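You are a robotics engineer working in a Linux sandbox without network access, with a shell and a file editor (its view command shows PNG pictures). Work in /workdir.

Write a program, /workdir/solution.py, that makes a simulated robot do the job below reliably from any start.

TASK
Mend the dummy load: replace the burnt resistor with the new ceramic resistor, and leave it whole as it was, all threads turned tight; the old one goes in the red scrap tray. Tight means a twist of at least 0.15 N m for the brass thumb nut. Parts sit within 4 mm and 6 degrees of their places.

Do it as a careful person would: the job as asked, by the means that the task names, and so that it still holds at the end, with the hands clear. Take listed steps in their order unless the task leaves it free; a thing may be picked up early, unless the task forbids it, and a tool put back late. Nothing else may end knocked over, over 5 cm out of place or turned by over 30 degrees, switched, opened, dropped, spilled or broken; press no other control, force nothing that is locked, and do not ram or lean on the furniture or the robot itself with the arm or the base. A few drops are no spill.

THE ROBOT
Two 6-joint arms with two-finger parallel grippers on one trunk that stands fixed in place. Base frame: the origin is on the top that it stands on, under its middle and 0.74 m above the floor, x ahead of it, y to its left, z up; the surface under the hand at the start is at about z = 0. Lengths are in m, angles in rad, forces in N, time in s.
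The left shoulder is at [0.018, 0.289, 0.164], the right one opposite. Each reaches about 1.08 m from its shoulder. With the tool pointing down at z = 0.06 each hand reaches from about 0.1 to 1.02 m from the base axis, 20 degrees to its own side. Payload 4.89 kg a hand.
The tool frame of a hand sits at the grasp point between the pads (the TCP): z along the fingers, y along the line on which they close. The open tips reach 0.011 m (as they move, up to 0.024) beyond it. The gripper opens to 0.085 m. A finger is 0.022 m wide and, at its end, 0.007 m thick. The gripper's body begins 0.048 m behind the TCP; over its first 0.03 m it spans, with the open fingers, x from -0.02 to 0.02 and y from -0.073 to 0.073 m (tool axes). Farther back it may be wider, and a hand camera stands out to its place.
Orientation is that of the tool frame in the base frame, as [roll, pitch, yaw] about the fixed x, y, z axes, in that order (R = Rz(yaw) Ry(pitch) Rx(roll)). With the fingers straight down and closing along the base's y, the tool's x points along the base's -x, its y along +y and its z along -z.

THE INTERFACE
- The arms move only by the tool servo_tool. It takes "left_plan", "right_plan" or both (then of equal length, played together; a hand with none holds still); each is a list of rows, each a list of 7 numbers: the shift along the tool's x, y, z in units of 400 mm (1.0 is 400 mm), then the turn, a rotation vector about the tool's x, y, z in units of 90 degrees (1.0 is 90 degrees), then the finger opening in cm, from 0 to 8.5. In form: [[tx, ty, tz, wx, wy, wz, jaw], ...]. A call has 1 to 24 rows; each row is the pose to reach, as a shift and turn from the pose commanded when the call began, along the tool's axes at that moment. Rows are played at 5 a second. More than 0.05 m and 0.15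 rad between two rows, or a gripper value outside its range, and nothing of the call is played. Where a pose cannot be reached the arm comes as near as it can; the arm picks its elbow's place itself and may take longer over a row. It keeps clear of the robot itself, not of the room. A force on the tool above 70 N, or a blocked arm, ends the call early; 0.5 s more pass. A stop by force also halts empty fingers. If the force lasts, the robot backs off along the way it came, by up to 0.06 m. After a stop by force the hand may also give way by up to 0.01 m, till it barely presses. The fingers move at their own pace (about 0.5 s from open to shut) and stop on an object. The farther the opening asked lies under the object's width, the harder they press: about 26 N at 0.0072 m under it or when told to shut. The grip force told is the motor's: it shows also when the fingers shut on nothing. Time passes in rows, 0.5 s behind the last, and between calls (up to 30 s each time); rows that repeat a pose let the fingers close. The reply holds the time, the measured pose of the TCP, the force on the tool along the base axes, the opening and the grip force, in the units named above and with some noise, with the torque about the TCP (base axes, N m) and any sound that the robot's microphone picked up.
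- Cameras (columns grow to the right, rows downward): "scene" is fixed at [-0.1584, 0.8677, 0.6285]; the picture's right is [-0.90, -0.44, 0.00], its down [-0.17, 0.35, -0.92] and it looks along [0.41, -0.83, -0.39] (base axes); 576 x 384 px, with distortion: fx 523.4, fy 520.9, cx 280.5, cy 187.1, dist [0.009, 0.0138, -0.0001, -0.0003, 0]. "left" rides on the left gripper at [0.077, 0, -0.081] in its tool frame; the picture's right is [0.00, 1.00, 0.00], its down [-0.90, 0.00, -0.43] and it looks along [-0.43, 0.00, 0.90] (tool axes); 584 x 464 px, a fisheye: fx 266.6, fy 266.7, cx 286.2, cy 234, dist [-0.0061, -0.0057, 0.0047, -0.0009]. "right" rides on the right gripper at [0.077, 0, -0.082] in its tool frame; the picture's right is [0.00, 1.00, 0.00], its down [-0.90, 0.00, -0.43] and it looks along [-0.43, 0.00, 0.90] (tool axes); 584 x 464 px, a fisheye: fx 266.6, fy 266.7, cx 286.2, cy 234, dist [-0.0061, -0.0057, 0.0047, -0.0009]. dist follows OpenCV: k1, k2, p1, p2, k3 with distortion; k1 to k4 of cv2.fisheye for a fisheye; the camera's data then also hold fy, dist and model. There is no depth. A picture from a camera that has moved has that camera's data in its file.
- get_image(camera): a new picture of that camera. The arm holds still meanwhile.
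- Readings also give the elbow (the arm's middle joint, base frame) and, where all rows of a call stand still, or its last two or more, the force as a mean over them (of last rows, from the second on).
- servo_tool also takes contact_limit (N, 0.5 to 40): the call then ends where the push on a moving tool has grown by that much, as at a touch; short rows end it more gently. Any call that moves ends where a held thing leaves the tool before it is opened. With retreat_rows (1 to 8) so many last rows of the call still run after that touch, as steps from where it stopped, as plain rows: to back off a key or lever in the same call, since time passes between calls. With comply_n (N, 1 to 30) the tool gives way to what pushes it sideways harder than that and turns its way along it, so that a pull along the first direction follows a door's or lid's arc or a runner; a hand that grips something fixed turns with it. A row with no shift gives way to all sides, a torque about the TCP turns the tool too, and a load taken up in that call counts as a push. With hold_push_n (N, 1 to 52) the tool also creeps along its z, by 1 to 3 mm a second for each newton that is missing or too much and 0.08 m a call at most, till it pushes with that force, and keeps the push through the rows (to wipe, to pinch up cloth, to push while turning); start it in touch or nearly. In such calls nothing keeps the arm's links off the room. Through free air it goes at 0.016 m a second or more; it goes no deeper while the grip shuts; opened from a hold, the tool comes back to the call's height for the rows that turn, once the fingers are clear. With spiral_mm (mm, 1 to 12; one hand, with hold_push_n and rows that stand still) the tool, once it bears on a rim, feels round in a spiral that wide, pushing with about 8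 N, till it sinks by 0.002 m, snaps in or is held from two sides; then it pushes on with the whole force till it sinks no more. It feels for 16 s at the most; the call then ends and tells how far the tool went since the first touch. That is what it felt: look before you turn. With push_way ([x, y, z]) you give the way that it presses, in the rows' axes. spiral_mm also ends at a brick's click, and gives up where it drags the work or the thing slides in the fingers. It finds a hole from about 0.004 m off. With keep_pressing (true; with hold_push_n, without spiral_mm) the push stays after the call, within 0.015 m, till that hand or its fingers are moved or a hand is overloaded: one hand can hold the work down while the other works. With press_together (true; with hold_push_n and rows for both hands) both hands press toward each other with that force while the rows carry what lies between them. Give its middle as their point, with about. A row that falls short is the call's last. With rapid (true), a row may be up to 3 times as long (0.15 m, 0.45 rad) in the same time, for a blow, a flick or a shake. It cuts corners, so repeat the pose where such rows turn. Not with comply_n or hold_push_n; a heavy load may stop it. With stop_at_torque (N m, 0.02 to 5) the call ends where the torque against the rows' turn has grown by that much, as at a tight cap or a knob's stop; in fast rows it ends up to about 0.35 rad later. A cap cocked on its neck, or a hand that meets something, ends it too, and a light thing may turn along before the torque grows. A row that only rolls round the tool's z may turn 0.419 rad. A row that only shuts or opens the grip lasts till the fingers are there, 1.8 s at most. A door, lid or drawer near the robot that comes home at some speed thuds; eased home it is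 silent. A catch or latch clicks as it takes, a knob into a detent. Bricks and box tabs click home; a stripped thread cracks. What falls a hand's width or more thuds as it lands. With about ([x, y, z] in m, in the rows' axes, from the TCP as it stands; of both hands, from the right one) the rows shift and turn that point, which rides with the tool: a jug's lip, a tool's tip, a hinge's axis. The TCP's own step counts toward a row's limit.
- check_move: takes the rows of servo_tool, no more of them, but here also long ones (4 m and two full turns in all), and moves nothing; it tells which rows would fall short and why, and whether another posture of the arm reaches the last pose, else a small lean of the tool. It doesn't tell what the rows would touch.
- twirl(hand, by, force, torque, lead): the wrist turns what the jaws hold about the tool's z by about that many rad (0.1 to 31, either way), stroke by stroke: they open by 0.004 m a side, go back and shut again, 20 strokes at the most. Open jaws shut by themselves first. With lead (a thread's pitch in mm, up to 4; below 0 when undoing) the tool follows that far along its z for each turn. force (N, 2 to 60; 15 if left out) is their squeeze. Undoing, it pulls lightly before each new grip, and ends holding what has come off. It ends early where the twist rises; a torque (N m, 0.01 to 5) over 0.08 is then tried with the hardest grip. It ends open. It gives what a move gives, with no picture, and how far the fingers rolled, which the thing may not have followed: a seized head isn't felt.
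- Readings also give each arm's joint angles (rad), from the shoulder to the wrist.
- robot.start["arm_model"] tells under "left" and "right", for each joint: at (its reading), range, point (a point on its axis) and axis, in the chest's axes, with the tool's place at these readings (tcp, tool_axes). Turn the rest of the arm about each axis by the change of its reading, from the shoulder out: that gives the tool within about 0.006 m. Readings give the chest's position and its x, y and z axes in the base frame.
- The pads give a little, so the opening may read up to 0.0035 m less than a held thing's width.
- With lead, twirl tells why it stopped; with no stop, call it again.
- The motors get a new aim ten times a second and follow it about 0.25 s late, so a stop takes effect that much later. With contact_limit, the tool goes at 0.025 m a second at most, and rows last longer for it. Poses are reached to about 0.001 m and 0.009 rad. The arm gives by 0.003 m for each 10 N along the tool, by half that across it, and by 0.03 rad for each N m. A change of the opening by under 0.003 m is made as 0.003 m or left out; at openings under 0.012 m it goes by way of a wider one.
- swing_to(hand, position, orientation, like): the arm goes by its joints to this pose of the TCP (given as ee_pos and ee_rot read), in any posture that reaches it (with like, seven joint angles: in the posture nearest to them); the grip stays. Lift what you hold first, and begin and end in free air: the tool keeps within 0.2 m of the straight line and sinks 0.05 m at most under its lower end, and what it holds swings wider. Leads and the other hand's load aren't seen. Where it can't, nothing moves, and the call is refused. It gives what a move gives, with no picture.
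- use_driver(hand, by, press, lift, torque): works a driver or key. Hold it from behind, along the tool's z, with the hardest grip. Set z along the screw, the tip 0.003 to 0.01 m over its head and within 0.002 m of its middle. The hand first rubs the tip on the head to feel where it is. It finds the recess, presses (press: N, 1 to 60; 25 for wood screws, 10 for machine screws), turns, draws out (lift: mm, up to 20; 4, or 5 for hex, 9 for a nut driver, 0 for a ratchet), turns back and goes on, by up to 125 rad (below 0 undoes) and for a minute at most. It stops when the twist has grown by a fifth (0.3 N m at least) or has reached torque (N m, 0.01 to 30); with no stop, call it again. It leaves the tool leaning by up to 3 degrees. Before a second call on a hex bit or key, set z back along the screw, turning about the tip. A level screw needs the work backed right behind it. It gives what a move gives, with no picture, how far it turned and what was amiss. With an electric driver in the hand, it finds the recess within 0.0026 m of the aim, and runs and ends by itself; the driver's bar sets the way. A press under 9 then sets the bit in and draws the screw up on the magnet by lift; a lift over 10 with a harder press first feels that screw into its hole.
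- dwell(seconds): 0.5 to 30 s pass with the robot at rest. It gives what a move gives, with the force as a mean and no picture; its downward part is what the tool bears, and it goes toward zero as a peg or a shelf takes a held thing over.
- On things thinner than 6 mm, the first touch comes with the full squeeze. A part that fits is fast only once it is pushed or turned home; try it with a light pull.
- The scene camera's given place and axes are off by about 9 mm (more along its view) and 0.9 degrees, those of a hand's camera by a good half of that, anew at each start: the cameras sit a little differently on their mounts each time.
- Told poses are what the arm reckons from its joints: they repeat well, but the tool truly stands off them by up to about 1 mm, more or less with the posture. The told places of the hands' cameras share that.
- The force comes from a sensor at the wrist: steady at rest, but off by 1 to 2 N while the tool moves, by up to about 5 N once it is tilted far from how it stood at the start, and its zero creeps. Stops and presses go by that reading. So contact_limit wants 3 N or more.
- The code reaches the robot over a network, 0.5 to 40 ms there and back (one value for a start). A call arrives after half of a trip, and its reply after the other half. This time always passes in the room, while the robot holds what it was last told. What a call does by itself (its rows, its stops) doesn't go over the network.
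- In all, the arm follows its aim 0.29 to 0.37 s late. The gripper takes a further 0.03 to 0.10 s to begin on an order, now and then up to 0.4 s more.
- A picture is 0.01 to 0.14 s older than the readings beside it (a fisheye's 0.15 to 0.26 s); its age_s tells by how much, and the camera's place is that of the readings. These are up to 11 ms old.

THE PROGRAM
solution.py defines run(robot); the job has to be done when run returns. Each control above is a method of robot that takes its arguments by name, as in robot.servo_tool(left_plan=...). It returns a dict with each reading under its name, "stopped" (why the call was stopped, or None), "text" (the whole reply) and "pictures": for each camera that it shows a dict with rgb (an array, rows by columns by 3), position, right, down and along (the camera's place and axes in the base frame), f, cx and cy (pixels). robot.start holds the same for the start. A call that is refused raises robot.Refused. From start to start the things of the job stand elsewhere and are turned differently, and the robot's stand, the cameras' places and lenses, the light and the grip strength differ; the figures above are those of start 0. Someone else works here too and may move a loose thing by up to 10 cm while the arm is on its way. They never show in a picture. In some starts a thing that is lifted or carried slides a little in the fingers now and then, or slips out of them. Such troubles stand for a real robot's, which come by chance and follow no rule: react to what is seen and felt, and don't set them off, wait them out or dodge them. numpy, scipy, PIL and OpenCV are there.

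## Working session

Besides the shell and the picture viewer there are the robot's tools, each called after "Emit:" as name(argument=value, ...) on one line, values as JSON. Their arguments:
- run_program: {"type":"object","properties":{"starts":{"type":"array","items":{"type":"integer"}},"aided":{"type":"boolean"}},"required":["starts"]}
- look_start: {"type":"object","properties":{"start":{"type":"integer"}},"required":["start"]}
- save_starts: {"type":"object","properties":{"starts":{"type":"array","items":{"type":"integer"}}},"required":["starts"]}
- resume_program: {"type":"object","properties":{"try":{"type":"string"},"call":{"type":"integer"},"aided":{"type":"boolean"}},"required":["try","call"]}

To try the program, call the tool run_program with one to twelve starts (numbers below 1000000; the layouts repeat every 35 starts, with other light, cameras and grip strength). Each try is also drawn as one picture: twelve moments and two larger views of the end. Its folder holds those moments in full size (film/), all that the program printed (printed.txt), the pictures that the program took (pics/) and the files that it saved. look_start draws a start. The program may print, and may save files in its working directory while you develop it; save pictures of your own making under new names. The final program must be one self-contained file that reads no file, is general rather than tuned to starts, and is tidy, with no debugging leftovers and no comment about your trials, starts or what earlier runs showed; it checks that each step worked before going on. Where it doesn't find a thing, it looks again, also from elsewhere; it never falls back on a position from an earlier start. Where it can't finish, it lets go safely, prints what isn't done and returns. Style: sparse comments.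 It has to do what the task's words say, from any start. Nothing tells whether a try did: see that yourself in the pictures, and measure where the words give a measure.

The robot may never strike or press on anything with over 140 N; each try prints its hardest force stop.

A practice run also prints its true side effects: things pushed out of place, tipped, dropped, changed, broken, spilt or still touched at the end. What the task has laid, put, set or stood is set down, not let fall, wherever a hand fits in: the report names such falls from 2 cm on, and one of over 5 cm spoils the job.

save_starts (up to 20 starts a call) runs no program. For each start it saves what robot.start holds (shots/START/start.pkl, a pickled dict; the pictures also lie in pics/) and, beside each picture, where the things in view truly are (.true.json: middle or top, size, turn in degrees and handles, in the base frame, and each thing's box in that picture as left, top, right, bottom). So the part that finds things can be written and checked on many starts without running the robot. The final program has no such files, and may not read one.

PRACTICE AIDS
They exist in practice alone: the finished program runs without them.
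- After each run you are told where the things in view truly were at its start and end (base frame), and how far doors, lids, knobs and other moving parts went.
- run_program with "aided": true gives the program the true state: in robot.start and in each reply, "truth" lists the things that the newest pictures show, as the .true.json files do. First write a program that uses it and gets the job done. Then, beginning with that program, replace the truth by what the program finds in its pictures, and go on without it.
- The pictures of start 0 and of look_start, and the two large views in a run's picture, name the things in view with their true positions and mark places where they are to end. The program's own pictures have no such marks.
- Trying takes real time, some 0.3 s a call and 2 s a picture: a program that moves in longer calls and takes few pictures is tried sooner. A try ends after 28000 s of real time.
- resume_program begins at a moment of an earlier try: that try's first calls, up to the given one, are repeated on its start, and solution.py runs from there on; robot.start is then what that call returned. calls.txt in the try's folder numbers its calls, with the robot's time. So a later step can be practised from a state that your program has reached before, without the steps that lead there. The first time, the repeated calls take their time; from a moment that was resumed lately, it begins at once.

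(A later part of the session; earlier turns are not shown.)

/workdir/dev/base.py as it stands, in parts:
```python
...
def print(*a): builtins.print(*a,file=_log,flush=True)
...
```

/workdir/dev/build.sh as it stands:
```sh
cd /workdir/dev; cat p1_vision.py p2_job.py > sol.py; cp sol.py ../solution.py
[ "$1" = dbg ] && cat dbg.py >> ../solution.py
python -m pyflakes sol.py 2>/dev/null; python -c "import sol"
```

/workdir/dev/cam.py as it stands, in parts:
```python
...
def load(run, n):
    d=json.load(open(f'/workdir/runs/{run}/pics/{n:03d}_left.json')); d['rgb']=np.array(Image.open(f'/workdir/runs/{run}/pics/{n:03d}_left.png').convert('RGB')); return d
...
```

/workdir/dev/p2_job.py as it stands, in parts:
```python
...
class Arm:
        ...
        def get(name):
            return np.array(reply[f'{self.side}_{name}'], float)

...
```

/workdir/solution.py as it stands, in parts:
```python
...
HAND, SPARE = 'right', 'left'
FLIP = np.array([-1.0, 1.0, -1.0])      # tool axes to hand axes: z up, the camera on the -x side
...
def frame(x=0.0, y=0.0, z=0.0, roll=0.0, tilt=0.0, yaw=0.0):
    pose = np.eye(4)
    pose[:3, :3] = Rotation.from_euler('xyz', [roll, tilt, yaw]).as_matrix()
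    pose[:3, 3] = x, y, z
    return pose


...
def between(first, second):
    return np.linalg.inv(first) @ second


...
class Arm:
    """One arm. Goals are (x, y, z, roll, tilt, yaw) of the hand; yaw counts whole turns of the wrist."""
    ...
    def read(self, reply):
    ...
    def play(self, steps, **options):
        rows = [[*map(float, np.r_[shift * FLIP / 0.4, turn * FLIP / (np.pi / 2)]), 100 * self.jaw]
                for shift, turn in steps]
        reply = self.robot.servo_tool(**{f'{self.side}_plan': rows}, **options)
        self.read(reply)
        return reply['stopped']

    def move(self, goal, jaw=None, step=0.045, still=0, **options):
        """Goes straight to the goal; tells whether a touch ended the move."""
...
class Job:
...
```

```bash
cd /workdir && python - <<'E'
import pickle,glob,numpy as np
from PIL import Image
fs=sorted(glob.glob('shots/*/start.pkl'),key=lambda f:int(f.split('/')[1]))
P=[];ims=[]
for f in fs:
    d=pickle.load(open(f,'rb')); P.append(np.r_[d['pictures']['scene']['position'],d['left_ee_pos'],d['right_ee_pos']]); ims.append(Image.fromarray(d['pictures']['scene']['rgb']).resize((288,192)))
P=np.array(P); print(len(fs)); print(P.min(0).round(2)); print(P.max(0).round(2))
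W=Image.new('RGB',(288*5,192*4))
for k,i in enumerate(ims[:20]): W.paste(i,(k%5*288,k//5*192))
W.save('/tmp/a.png')
E
cat > dev/e3.py <<'E'

def run(robot):
    log=open('log.txt','w')
    def L(*a): print(*a,file=log,flush=True)
    job=Job(robot); arm=job.arm
    spare = Arm(robot, SPARE)
    spare.move((0.42, spare.aim[Y], max(spare.aim[Z], 0.36), 0, 0, 0))
    spare.move((0.42, 0.7, 0.36, 0, 0, 0.6))
    arm.move((0.37,0.08,0.3,0,0,np.pi/2)); arm.move((0.37,0.08,0.16,0,0,np.pi/2))
    def rows(goals):
        out=[]
        for g in goals:
            s=between(frame(*arm.aim),frame(*g)); out.append([*map(float,np.r_[s[:3,3]*FLIP/0.4,Rotation.from_matrix(s[:3,:3]).as_rotvec()*FLIP/(np.pi/2)]),5.0])
        return out
    for park in ((0.42,0.7),(0.42,0.8),(0.3,0.85)):
        spare.move((*park,0.36,0,0,0.6))
        r=robot.get_image(camera='left'); r=robot.dwell(seconds=0.5)
        L(park, r['left_elbow'], r['left_ee_pos'])
        for x in np.arange(0.14,0.35,0.04):
            s=''
            for y in np.arange(0.0,0.46,0.05):
                t=robot.check_move(right_plan=rows([(x,y,0.135,0,0,np.pi/2),(x,y,0.036,0,0,np.pi/2)]))['text']
                s+= '.' if 'every row' in t else 'O' if 'other arm' in t else 'B' if 'body' in t else '?'
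            L(round(x,2),s)
E
sh dev/build.sh; cat dev/e3.py >> solution.py
```

```text
35
[-0.26 -0.44  0.6   0.48  0.09  0.26  0.47 -0.35  0.27]
[0.16 0.87 1.02 0.64 0.5  0.37 0.62 0.01 0.37]
```

View /tmp/a.png

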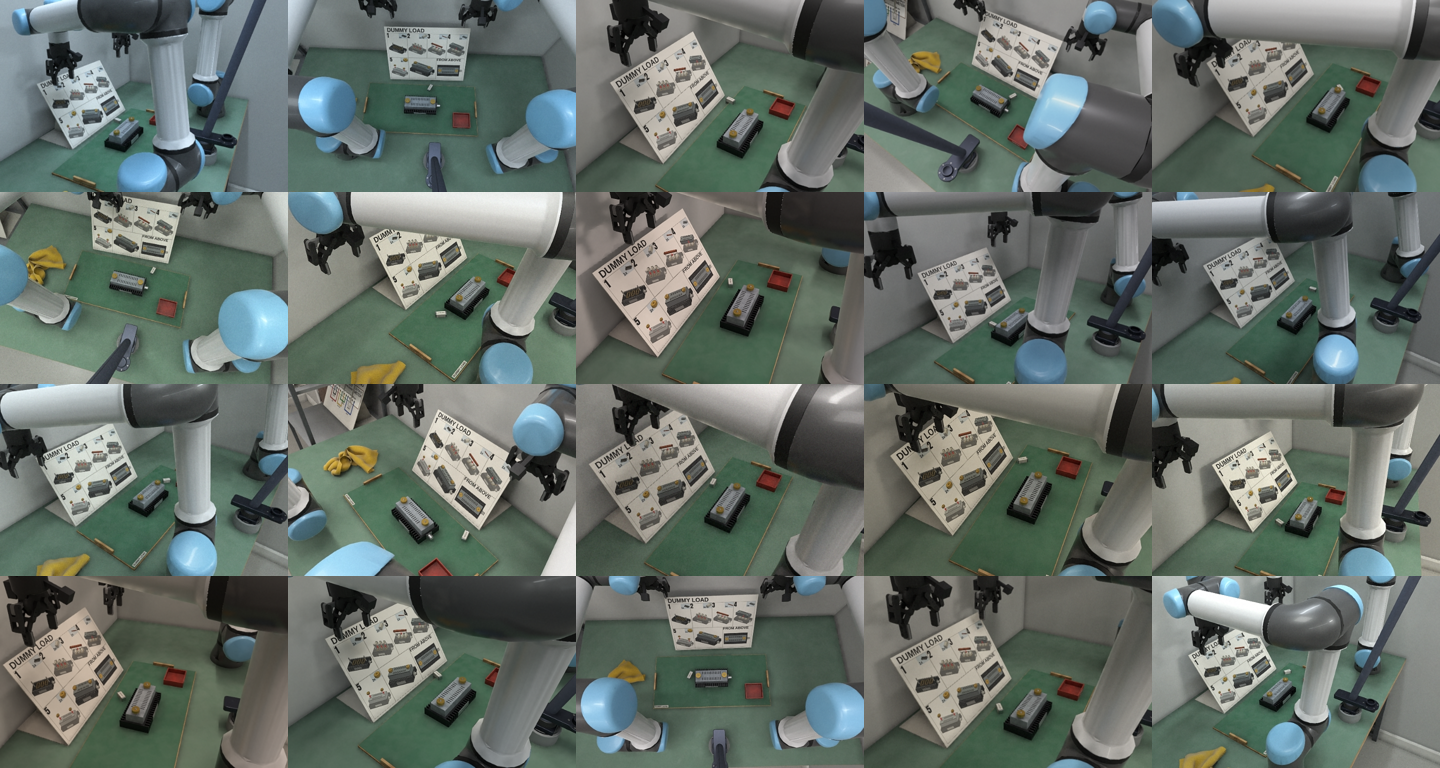

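Emit:
run_program(starts=[0], aided=true)

```text
start 0: the program crashed; ended at 16 s after 68 calls; force stops 0; side effects: none; picture: runs/016_start0/film.png
truly, at the start (base frame, m): ceramic resistor middle [0.438, -0.095, 0.019], turned 76.0 degrees; grey vented hood middle [0.33, 0.03, 0.057], turned -90.0 degrees; brass thumb nut middle [0.33, 0.094, 0.079], turned -90.0 degrees; brass thumb nut middle [0.33, -0.034, 0.079], turned -90.0 degrees; red scrap tray top [0.255, -0.185, 0.014], turned -90.0 degrees; dummy load leaflet middle [0.583, -0.036, 0.133], turned -92.0 degrees; finned heat sink middle [0.329, 0.021, 0.049], turned -90.0 degrees; green job board middle [0.32, 0.03, 0.012], turned -90.0 degrees; red scrap tray middle [0.255, -0.185, 0.022], turned -90.0 degrees
truly, at the end (base frame, m): ceramic resistor middle [0.438, -0.095, 0.019], turned 76.0 degrees; grey vented hood middle [0.33, 0.03, 0.057], turned -90.0 degrees; brass thumb nut middle [0.33, 0.094, 0.079], turned -90.0 degrees; brass thumb nut middle [0.33, -0.034, 0.079], turned -90.0 degrees; red scrap tray top [0.255, -0.185, 0.014], turned -90.0 degrees; finned heat sink middle [0.329, 0.021, 0.049], turned -90.0 degrees; green job board middle [0.32, 0.03, 0.012], turned -90.0 degrees; dummy load leaflet middle [0.583, -0.036, 0.133], turned -92.0 degrees; red scrap tray middle [0.255, -0.185, 0.022], turned -90.0 degrees; mailer leaflet middle [0.338, 1.055, 0.393], turned -90.0 degrees; service tray leaflet middle [0.558, 1.055, 0.393], turned -90.0 degrees; duster middle [0.302, 0.501, 0.018], its own corners [[0.232, 0.476, 0.001], [0.18, 0.528, 0.007], [0.45, 0.507, 0.001], [0.328, 0.386, 0.001]], 28% lying open
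Traceback (most recent call last):
  File "solution.py", line 857, in run
    spare.move((*park,0.36,0,0,0.6))
    ~~~~~~~~~~^^^^^^^^^^^^^^^^^^^^^^
  File "solution.py", line 386, in move
    self.judge(stop)
    ~~~~~~~~~~^^^^^^
  File "solution.py", line 395, in judge
    raise Setback(stop)
<run_path>.Setback: stopped in row 3 (left hand): the arm was blocked (forearm on something outside); the commanded pose is now the measured one
```

```bash
cd /workdir && cat runs/016_start0/log.txt; ls runs/016_start0/pics runs/016_start0/film; tail -n 3 runs/016_start0/calls.txt | cut -c1-300
```

```text
(0.42, 0.7) [0.0341, 0.3699, 0.5848] [0.4196, 0.6995, 0.3603]
0.14 ....OOOOOO
0.18 ....OOOOOO
0.22 .....OOOOO
0.26 .....OOOOO
0.3 ......OOOO
0.34 .........?
runs/016_start0/film:
00_0s.png
01_0s.png
02_9s.png
03_9s.png
04_9s.png
05_9s.png
06_14s.png
07_14s.png
08_14s.png
09_14s.png
10_16s.png
11_16s.png

runs/016_start0/pics:
000_left.json
000_left.png
000_right.json
000_right.png
000_scene.json
000_scene.png
007_left.json
007_left.png
66 13.9 s check_move
67 14.0 s check_move
68 15.9 s servo_tool
```

View /workdir/runs/016_start0/film.png

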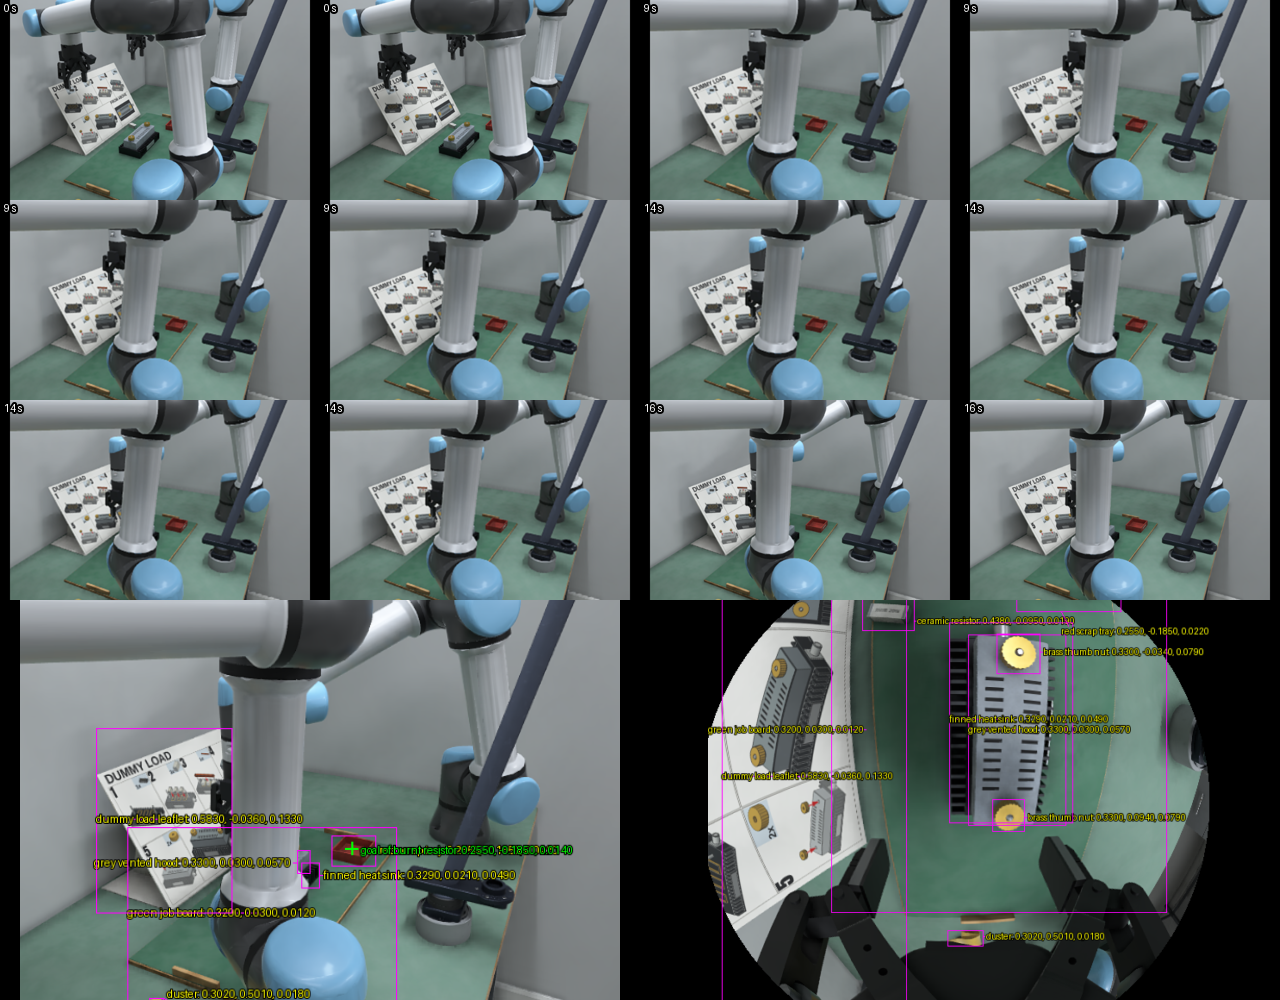

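```bash
cd /workdir && python - <<'E'
from PIL import Image
a=Image.open('runs/016_start0/pics/007_left.png'); b=Image.open('shots/3/pics/000_scene.png') if __import__('os').path.exists('shots/3/pics/000_scene.png') else None
import pickle
W=Image.new('RGB',(584+576*2,464)); W.paste(a,(0,0))
for k,s in enumerate((11,5)):
    W.paste(Image.fromarray(pickle.load(open(f'shots/{s}/start.pkl','rb'))['pictures']['scene']['rgb']),(584+576*k,0))
W.save('/tmp/a.png')
import json,glob,collections
c=collections.Counter()
for f in glob.glob('shots/*/pics/*.true.json')+glob.glob('shots/*/*.true.json'):
    T=json.load(open(f))
    T=T if isinstance(T,list) else T.get('things',T)
    for o in T:
        if 'centre' in o and not any(w in o['name'] for w in('nut','hood','resistor','sink','scrap','job board','dummy')): c[o['name'],tuple(round(v,1) for v in o['centre'])]+=1
for k in sorted(c): print(k,c[k])
E
```

```text
('duster', (0.3, 0.5, 0.0)) 3
('duster', (0.3, 0.6, 0.0)) 15
('duster', (0.3, 0.7, 0.0)) 3
('duster', (0.4, 0.6, 0.0)) 3
('duster', (0.4, 0.7, 0.0)) 3
```

View /tmp/a.png

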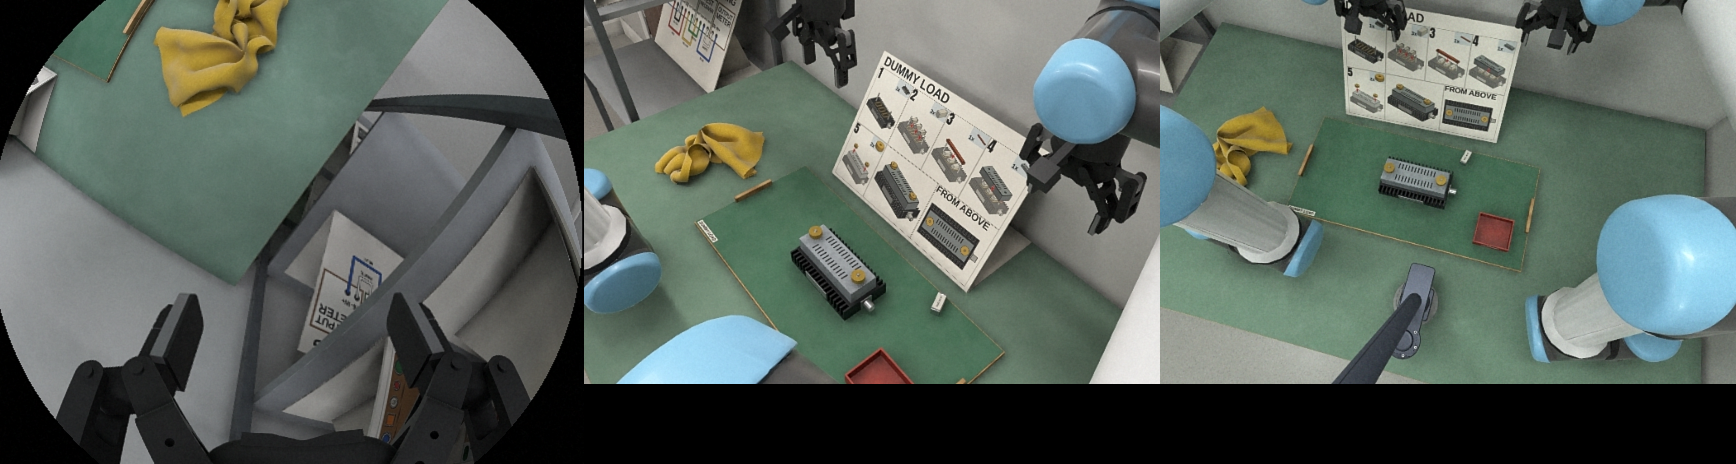

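```bash
cd /workdir && cat > dev/e3.py <<'E'

def run(robot):
    log=open('log.txt','w')
    def L(*a): print(*a,file=log,flush=True)
    job=Job(robot); arm=job.arm
    spare = Arm(robot, SPARE)
    spare.move((0.42, spare.aim[Y], 0.4, 0, 0, 0))
    spare.move((0.4, 0.53, 0.5, 0, 0, 0.6))
    spare.move((0.2, 0.62, 0.62, 0, 0, 1.5))
    r=robot.dwell(seconds=0.5); L(r['left_elbow'], r['left_ee_pos'], r['left_joint angles'])
    def rows(goals):
        out=[]
        for g in goals:
            s=between(frame(*arm.aim),frame(*g)); out.append([*map(float,np.r_[s[:3,3]*FLIP/0.4,Rotation.from_matrix(s[:3,:3]).as_rotvec()*FLIP/(np.pi/2)]),5.0])
        return out
    arm.move((0.37,0.08,0.3,0,0,np.pi/2)); arm.move((0.37,0.08,0.16,0,0,np.pi/2))
    for psi in (np.pi/2,-0.8):
        arm.move((0.37,0.08,0.16,0,0,psi))
        L('psi',psi)
        for x in np.arange(0.14,0.39,0.04):
            s=''
            for y in np.arange(0.0,0.46,0.05):
                t=robot.check_move(right_plan=rows([(x,y,0.135,0,0,psi),(x,y,0.036,0,0,psi)]))['text']
                s+= '.' if 'every row' in t else 'O' if 'other arm' in t else 'B' if 'body' in t else '?'
            L(round(x,2),s)
E
sh dev/build.sh; cat dev/e3.py >> solution.py; python - <<'E'
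import json,glob,pickle
for s in range(35):
    T=None
    D={}
    for f in glob.glob(f'/workdir/shots/{s}/pics/*.true.json')+glob.glob(f'/workdir/shots/{s}/*.true.json'):
        T=json.load(open(f)); T=T if isinstance(T,list) else T.get('things',T)
        for o in T:
            if 'centre' in o: D[o['name']]=o
    h=D.get('grey vented hood'); r=D.get('ceramic resistor')
    print(s,h and h['centre'][:2],r and [round(a-b,3) for a,b in zip(r['centre'][:2],h['centre'])],r and r['yaw'],end=' | ' if s%2==0 else '\n')
E
```

```text
0 [0.33, 0.03] [0.108, -0.125] 76.0 | 1 [0.28, 0.08] [0.108, -0.047] 64.0
2 [0.28, 0.08] [0.125, -0.159] 82.0 | 3 [0.28, 0.08] [0.087, -0.073] 66.0
4 [0.33, 0.13] [0.019, -0.141] 50.0 | 5 [0.28, 0.08] [0.103, -0.105] 76.0
6 [0.33, 0.13] [0.035, 0.123] 133.0 | 7 [0.33, 0.03] [0.096, -0.13] -155.0
8 [0.33, 0.13] [0.09, 0.018] -95.0 | 9 [0.33, 0.18] [0.042, -0.215] 97.0
10 [0.38, 0.13] [0.018, -0.178] -43.0 | 11 [0.38, 0.13] [0.103, -0.166] 115.0
12 [0.33, 0.08] [0.115, -0.098] 8.0 | 13 [0.28, 0.08] [0.104, -0.183] 131.0
14 [0.33, 0.08] [0.084, 0.054] 68.0 | 15 [0.33, 0.03] [0.091, -0.049] -133.0
16 [0.28, 0.08] [0.125, -0.095] 72.0 | 17 [0.33, 0.03] [0.019, 0.113] 64.0
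18 [0.28, 0.08] [0.106, 0.009] 46.0 | 19 [0.33, 0.08] [0.079, -0.201] 144.0
20 [0.33, 0.03] [0.099, -0.204] 153.0 | 21 [0.33, -0.02] [0.079, 0.0] -161.0
22 [0.28, 0.08] [0.109, -0.042] -63.0 | 23 [0.33, 0.03] [0.087, -0.106] 144.0
24 [0.28, 0.08] [0.125, -0.109] -164.0 | 25 [0.28, 0.08] [0.116, -0.155] 24.0
26 [0.28, 0.08] [0.109, -0.118] 177.0 | 27 [0.33, 0.13] [0.081, -0.102] -96.0
28 [0.28, 0.08] [0.103, -0.201] -147.0 | 29 [0.33, 0.03] [0.01, 0.123] 68.0
30 [0.38, -0.02] [0.079, -0.003] 4.0 | 31 [0.33, 0.18] [0.078, 0.076] 151.0
32 [0.38, 0.08] [0.114, -0.122] -143.0 | 33 [0.28, 0.08] [0.085, 0.072] 41.0
34 [0.38, 0.18] [0.085, 0.058] 178.0 | 
```

Emit:
run_program(starts=[0], aided=true)

```text
start 0: the program ran to its end; ended at 19 s after 148 calls; force stops 0; side effects: none; picture: runs/017_start0/film.png
truly, at the start (base frame, m): ceramic resistor middle [0.438, -0.095, 0.019], turned 76.0 degrees; grey vented hood middle [0.33, 0.03, 0.057], turned -90.0 degrees; brass thumb nut middle [0.33, 0.094, 0.079], turned -90.0 degrees; brass thumb nut middle [0.33, -0.034, 0.079], turned -90.0 degrees; red scrap tray top [0.255, -0.185, 0.014], turned -90.0 degrees; dummy load leaflet middle [0.583, -0.036, 0.133], turned -92.0 degrees; finned heat sink middle [0.329, 0.021, 0.049], turned -90.0 degrees; green job board middle [0.32, 0.03, 0.012], turned -90.0 degrees; red scrap tray middle [0.255, -0.185, 0.022], turned -90.0 degrees
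truly, at the end (base frame, m): ceramic resistor middle [0.438, -0.095, 0.019], turned 76.0 degrees; grey vented hood middle [0.33, 0.03, 0.057], turned -90.0 degrees; brass thumb nut middle [0.33, 0.094, 0.079], turned -90.0 degrees; brass thumb nut middle [0.33, -0.034, 0.079], turned -90.0 degrees; red scrap tray top [0.255, -0.185, 0.014], turned -90.0 degrees; finned heat sink middle [0.329, 0.021, 0.049], turned -90.0 degrees; green job board middle [0.32, 0.03, 0.012], turned -90.0 degrees; dummy load leaflet middle [0.583, -0.036, 0.133], turned -92.0 degrees; red scrap tray middle [0.255, -0.185, 0.022], turned -90.0 degrees; duster middle [0.302, 0.501, 0.018], its own corners [[0.232, 0.476, 0.001], [0.18, 0.528, 0.007], [0.45, 0.507, 0.001], [0.328, 0.386, 0.001]], 28% lying open
```

```bash
cd /workdir && cat runs/017_start0/log.txt
```

```text
[0.0641, 0.27, 0.562] [0.1994, 0.6196, 0.6196] [-1.548, -0.36, 0.0, 1.061, 0.7, 1.567, -0.049]
psi 1.5707963267948966
0.14 ......OOOO
0.18 .....OOOOO
0.22 .....OOOOO
0.26 ......OOOO
0.3 .......OOO
0.34 .......OOO
0.38 .........?
psi -0.8
0.14 ......OOOO
0.18 .....OOOOO
0.22 .....OOOOO
0.26 .....OOOOO
0.3 .....OOOOO
0.34 ......OOOO
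0.38 .........?
```

```bash
cd /workdir && sed -i 's/spare.move((0.2, 0.62, 0.62, 0, 0, 1.5))/spare.move((0.22, 0.62, 0.62, 0, 0, 1.3)); spare.move((0.06, 0.63, 0.66, 0, 0, 2.0))/' dev/e3.py && sh dev/build.sh; cat dev/e3.py >> solution.py
```

```text
(no output)
```

Emit:
run_program(starts=[21], aided=true)

```text
start 21: the program ran to its end; ended at 23 s after 149 calls; force stops 0; side effects: none; picture: runs/018_start21/film.png
truly, at the start (base frame, m): ceramic resistor middle [0.409, -0.02, 0.019], turned -161.0 degrees; grey vented hood middle [0.33, -0.02, 0.057], turned -90.0 degrees; brass thumb nut middle [0.33, 0.044, 0.079], turned -90.0 degrees; brass thumb nut middle [0.33, -0.084, 0.079], turned -90.0 degrees; red scrap tray top [0.255, -0.235, 0.014], turned -90.0 degrees; dummy load leaflet middle [0.593, -0.021, 0.133], turned -89.0 degrees; finned heat sink middle [0.33, -0.029, 0.049], turned -90.0 degrees; green job board middle [0.32, -0.02, 0.012], turned -90.0 degrees; red scrap tray middle [0.255, -0.235, 0.022], turned -90.0 degrees
truly, at the end (base frame, m): ceramic resistor middle [0.409, -0.02, 0.019], turned -161.0 degrees; grey vented hood middle [0.33, -0.02, 0.057], turned -90.0 degrees; brass thumb nut middle [0.33, 0.044, 0.079], turned -90.0 degrees; brass thumb nut middle [0.33, -0.084, 0.079], turned -90.0 degrees; red scrap tray top [0.255, -0.235, 0.014], turned -90.0 degrees; finned heat sink middle [0.33, -0.029, 0.049], turned -90.0 degrees; green job board middle [0.32, -0.02, 0.012], turned -90.0 degrees; dummy load leaflet middle [0.593, -0.021, 0.133], turned -89.0 degrees; red scrap tray middle [0.255, -0.235, 0.022], turned -90.0 degrees; duster middle [0.302, 0.451, 0.018], its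 own corners [[0.232, 0.426, 0.001], [0.18, 0.478, 0.007], [0.45, 0.456, 0.001], [0.328, 0.336, 0.001]], 28% lying open
```

```bash
cd /workdir && cat runs/018_start21/log.txt
```

```text
[0.154, 0.3168, 0.5661] [0.0607, 0.6304, 0.6594] [-2.258, -0.333, 0.0, 0.874, 0.539, 1.571, -0.26]
psi 1.5707963267948966
0.14 .......OOO
0.18 .......OOO
0.22 ........OO
0.26 ........OO
0.3 .........O
0.34 .........?
0.38 .........?
psi -0.8
0.14 ......OOOO
0.18 ......OOOO
0.22 .......OOO
0.26 .......OOO
0.3 ........OO
0.34 .........?
0.38 .........?
```

```bash
cd /workdir
python - <<'E'
import numpy as np
L=open('/workdir/runs/015_start0/log.txt').read().split('\n')
np.set_printoptions(linewidth=250,suppress=True,precision=1)
for i in (1,3,5):
    a=np.array(eval(L[i])); print(L[i-1]); print(a[:3,:22])
E
cat > dev/e4.py <<'E'

def run(robot):
    log=open('log.txt','w')
    np.set_printoptions(linewidth=200, suppress=True, precision=2)
    def L(*a): print(*a,file=log,flush=True)
    job=Job(robot); arm=job.arm
    spare = Arm(robot, SPARE)
    spare.move((0.42, spare.aim[Y], 0.4, 0, 0, 0))
    spare.move((0.4, 0.53, 0.5, 0, 0, 0.6))
    rng=np.random.default_rng(0)
    arm.move((0.37,0.08,0.3,0,0,np.pi/2)); arm.move((0.33,0.03,0.16,0,0,np.pi/2))
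    def path(points):
        shifts=[between(frame(*arm.aim),frame(*p)) for p in points]
        arm.play([(s[:3,3],Rotation.from_matrix(s[:3,:3]).as_rotvec()) for s in shifts]); arm.aim=np.array(points[-1])
    for name,d,n in (('A',[.004,-.002,.004,0,0,.02],1),('B',[.004,-.002,.004,0,0,.02],4),('C',[.008,-.004,.008,.02,.02,.04],2),('D',[0.003,-0.001,0,0,0,0],1)):
        d=np.array(d); L(name)
        for k in range(3):
            goal=np.r_[np.array([0.33,0.03,0.16])+rng.uniform(-1,1,3)*[.04,.06,.005],0,0,np.pi/2]
            arm.move(goal); out=[(arm.at-goal)*1000]; target=goal.copy()
            for it in range(5):
                path([target+d]*2+[target+d*(1-j/n) for j in range(1,n+1)]+[target])
                out.append((arm.at-goal)*1000)
                target=target+goal-arm.at
            L(' | '.join(' '.join('%.1f'%v for v in o[:3])+' /'+' '.join('%.0f'%v for v in o[3:]) for o in out))
E
sh dev/build.sh; cat dev/e4.py >> solution.py
```

```text
axis 0
[[ 0.1  0.3  0.4  0.3  0.5  0.7  0.8  1.   1.1  1.3  1.4  0.6  0.8  1.   1.1  1.   0.8  0.7  0.5  0.4  0.2  1.1]
 [-0.1 -0.1 -0.1  0.4  0.3  0.4  0.4  0.4  0.4  0.4  0.4 -0.3 -0.3 -0.3 -0.3 -0.3 -0.3 -0.3 -0.3 -0.3 -0.3  0.3]
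 [-0.5 -0.4 -0.4 -0.5 -0.4 -0.4 -0.4 -0.4 -0.4 -0.4 -0.4 -0.2 -0.2 -0.2 -0.2 -0.2 -0.2 -0.2 -0.2 -0.2 -0.2 -0.3]]
axis 1
[[-0.1 -0.1 -0.1 -0.1  0.2  0.2  0.2  0.2  0.2  0.2  0.2  0.2  0.2  0.2  0.2  0.2  0.2  0.2  0.2  0.2  0.2  0.2]
 [ 0.5  0.6  0.8  0.9  0.1  0.3  0.4  0.6  0.7  0.9  1.   1.2  1.3  1.5  1.6  1.5  1.3  1.2  1.   0.9  0.7  0.6]
 [-0.3 -0.3 -0.3 -0.3 -0.2 -0.2 -0.2 -0.2 -0.2 -0.2 -0.2 -0.2 -0.2 -0.2 -0.2 -0.2 -0.2 -0.2 -0.2 -0.2 -0.2 -0.2]]
axis 2
[[-0.2 -0.2 -0.2 -0.2 -0.2 -0.2 -0.3 -0.3 -0.3 -0.3 -0.3 -0.1 -0.1 -0.1 -0.1 -0.1 -0.1 -0.1 -0.1 -0.2 -0.2 -0.2]
 [ 0.2  0.3  0.3  0.3  0.3  0.3  0.3  0.3  0.3  0.3  0.3  0.3  0.2  0.3  0.3  0.3  0.2  0.3  0.2  0.3  0.3  0.3]
 [-0.1 -0.9 -0.7 -0.6 -0.4 -0.3 -1.2 -1.1 -0.9 -0.8 -0.6 -1.4 -1.2 -1.1 -0.9 -1.1 -1.2 -1.4 -1.5 -0.5 -0.6 -0.8]]
```

Emit:
run_program(starts=[0], aided=true)

```text
start 0: the program ran to its end; ended at 123 s after 76 calls; force stops 0; side effects: none; picture: runs/019_start0/film.png
truly, at the start (base frame, m): ceramic resistor middle [0.438, -0.095, 0.019], turned 76.0 degrees; grey vented hood middle [0.33, 0.03, 0.057], turned -90.0 degrees; brass thumb nut middle [0.33, 0.094, 0.079], turned -90.0 degrees; brass thumb nut middle [0.33, -0.034, 0.079], turned -90.0 degrees; red scrap tray top [0.255, -0.185, 0.014], turned -90.0 degrees; dummy load leaflet middle [0.583, -0.036, 0.133], turned -92.0 degrees; finned heat sink middle [0.329, 0.021, 0.049], turned -90.0 degrees; green job board middle [0.32, 0.03, 0.012], turned -90.0 degrees; red scrap tray middle [0.255, -0.185, 0.022], turned -90.0 degrees
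truly, at the end (base frame, m): ceramic resistor middle [0.438, -0.095, 0.019], turned 76.0 degrees; grey vented hood middle [0.33, 0.03, 0.057], turned -90.0 degrees; brass thumb nut middle [0.33, 0.094, 0.079], turned -90.0 degrees; brass thumb nut middle [0.33, -0.034, 0.079], turned -90.0 degrees; red scrap tray top [0.255, -0.185, 0.014], turned -90.0 degrees; finned heat sink middle [0.329, 0.021, 0.049], turned -90.0 degrees; green job board middle [0.32, 0.03, 0.012], turned -90.0 degrees; dummy load leaflet middle [0.583, -0.036, 0.133], turned -92.0 degrees; red scrap tray middle [0.255, -0.185, 0.022], turned -90.0 degrees
```

```bash
cd /workdir && cat runs/019_start0/log.txt
```

```text
A
-0.3 -0.2 -0.0 /2 -2 -0 | -0.2 0.0 0.1 /2 -2 -0 | -0.2 0.0 0.2 /-2 5 -0 | 0.0 -0.1 0.1 /2 -3 -1 | 0.2 0.6 -0.1 /2 -3 2 | -0.2 -0.9 -0.0 /-2 4 -0
0.3 0.4 0.6 /-4 0 -0 | -0.3 -0.2 0.4 /-2 -2 -2 | 0.1 0.5 -0.4 /5 0 7 | 0.4 0.2 1.0 /-6 4 -3 | -0.4 -1.1 -0.2 /-0 -4 -2 | 0.7 0.4 -0.3 /8 -2 1
-0.3 -0.3 0.3 /4 -5 -0 | 0.1 0.6 0.4 /-2 0 -0 | -0.6 -0.8 -0.3 /-2 0 2 | 0.5 -0.2 0.2 /6 2 -0 | -0.1 0.3 0.3 /-2 -2 -0 | -0.3 -0.1 -0.1 /-2 -4 -0
B
-0.4 -0.6 -0.2 /1 -2 2 | -0.2 -0.1 0.2 /-2 -2 4 | -0.0 -0.3 -0.1 /-1 -2 -4 | 0.1 -0.0 -0.1 /4 0 2 | 0.1 0.4 -0.1 /1 5 4 | 0.3 -0.4 -0.0 /-4 -4 -3
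-0.3 -0.4 0.1 /-2 -4 -1 | -0.3 -0.2 -0.1 /1 0 2 | -0.4 0.5 0.1 /1 0 -0 | 0.4 -0.1 0.0 /1 0 2 | 0.4 -0.1 0.1 /1 0 -5 | -0.1 -0.3 -0.5 /1 0 4
-0.6 -0.1 0.3 /1 4 3 | -0.3 -0.4 0.4 /-0 0 -0 | 0.5 -0.1 -0.5 /-0 0 2 | -0.8 0.5 0.4 /2 0 -0 | 0.4 -0.6 -0.3 /2 0 2 | 0.2 0.3 0.1 /3 0 -5
C
-0.6 -0.7 -0.1 /3 -3 -5 | -0.3 0.1 -0.1 /1 -2 -2 | 0.5 -0.7 0.3 /2 0 5 | -0.1 0.2 -0.3 /-1 4 -5 | -0.3 -0.1 -0.1 /-2 2 7 | 0.3 -0.2 0.4 /8 -7 -2
0.2 -0.5 -0.2 /2 4 -2 | 0.2 -0.9 -0.3 /1 -2 2 | -0.3 0.1 0.9 /2 -2 3 | -0.2 0.2 -0.2 /-2 5 -3 | 0.5 0.5 -0.1 /4 -5 -2 | 0.1 0.1 -0.5 /-4 0 2
-0.0 -0.4 0.3 /-2 -1 2 | 0.3 -0.4 0.4 /1 0 -3 | -0.0 -0.0 -0.1 /2 -2 3 | -0.2 0.3 -0.1 /-4 5 2 | -0.1 -0.2 -0.4 /-1 -5 -2 | -0.3 -0.3 0.0 /4 5 4
D
-0.3 -0.3 0.4 /1 -2 5 | -0.3 -0.6 0.2 /1 -4 5 | 0.3 0.0 0.2 /-6 4 -5 | -0.2 0.0 0.1 /7 0 -5 | -0.4 -0.1 -0.1 /-2 -3 6 | 0.8 0.4 0.3 /-2 -3 6
-0.5 -0.8 0.0 /-2 -7 5 | -0.2 -0.4 0.1 /-2 -3 5 | -0.2 -0.3 0.1 /-2 -3 -3 | 0.6 0.5 0.2 /4 7 -3 | -0.6 -0.1 -0.1 /-1 0 4 | 0.6 -0.3 -0.1 /-1 0 4
-0.2 -0.1 0.3 /-1 0 4 | -0.1 -0.1 0.2 /-1 0 4 | -0.2 -0.1 0.1 /1 0 -5 | -0.0 -0.0 0.1 /-0 0 3 | 0.1 -0.0 -0.0 /-0 0 3 | 0.1 -0.0 -0.1 /-1 0 -5
```

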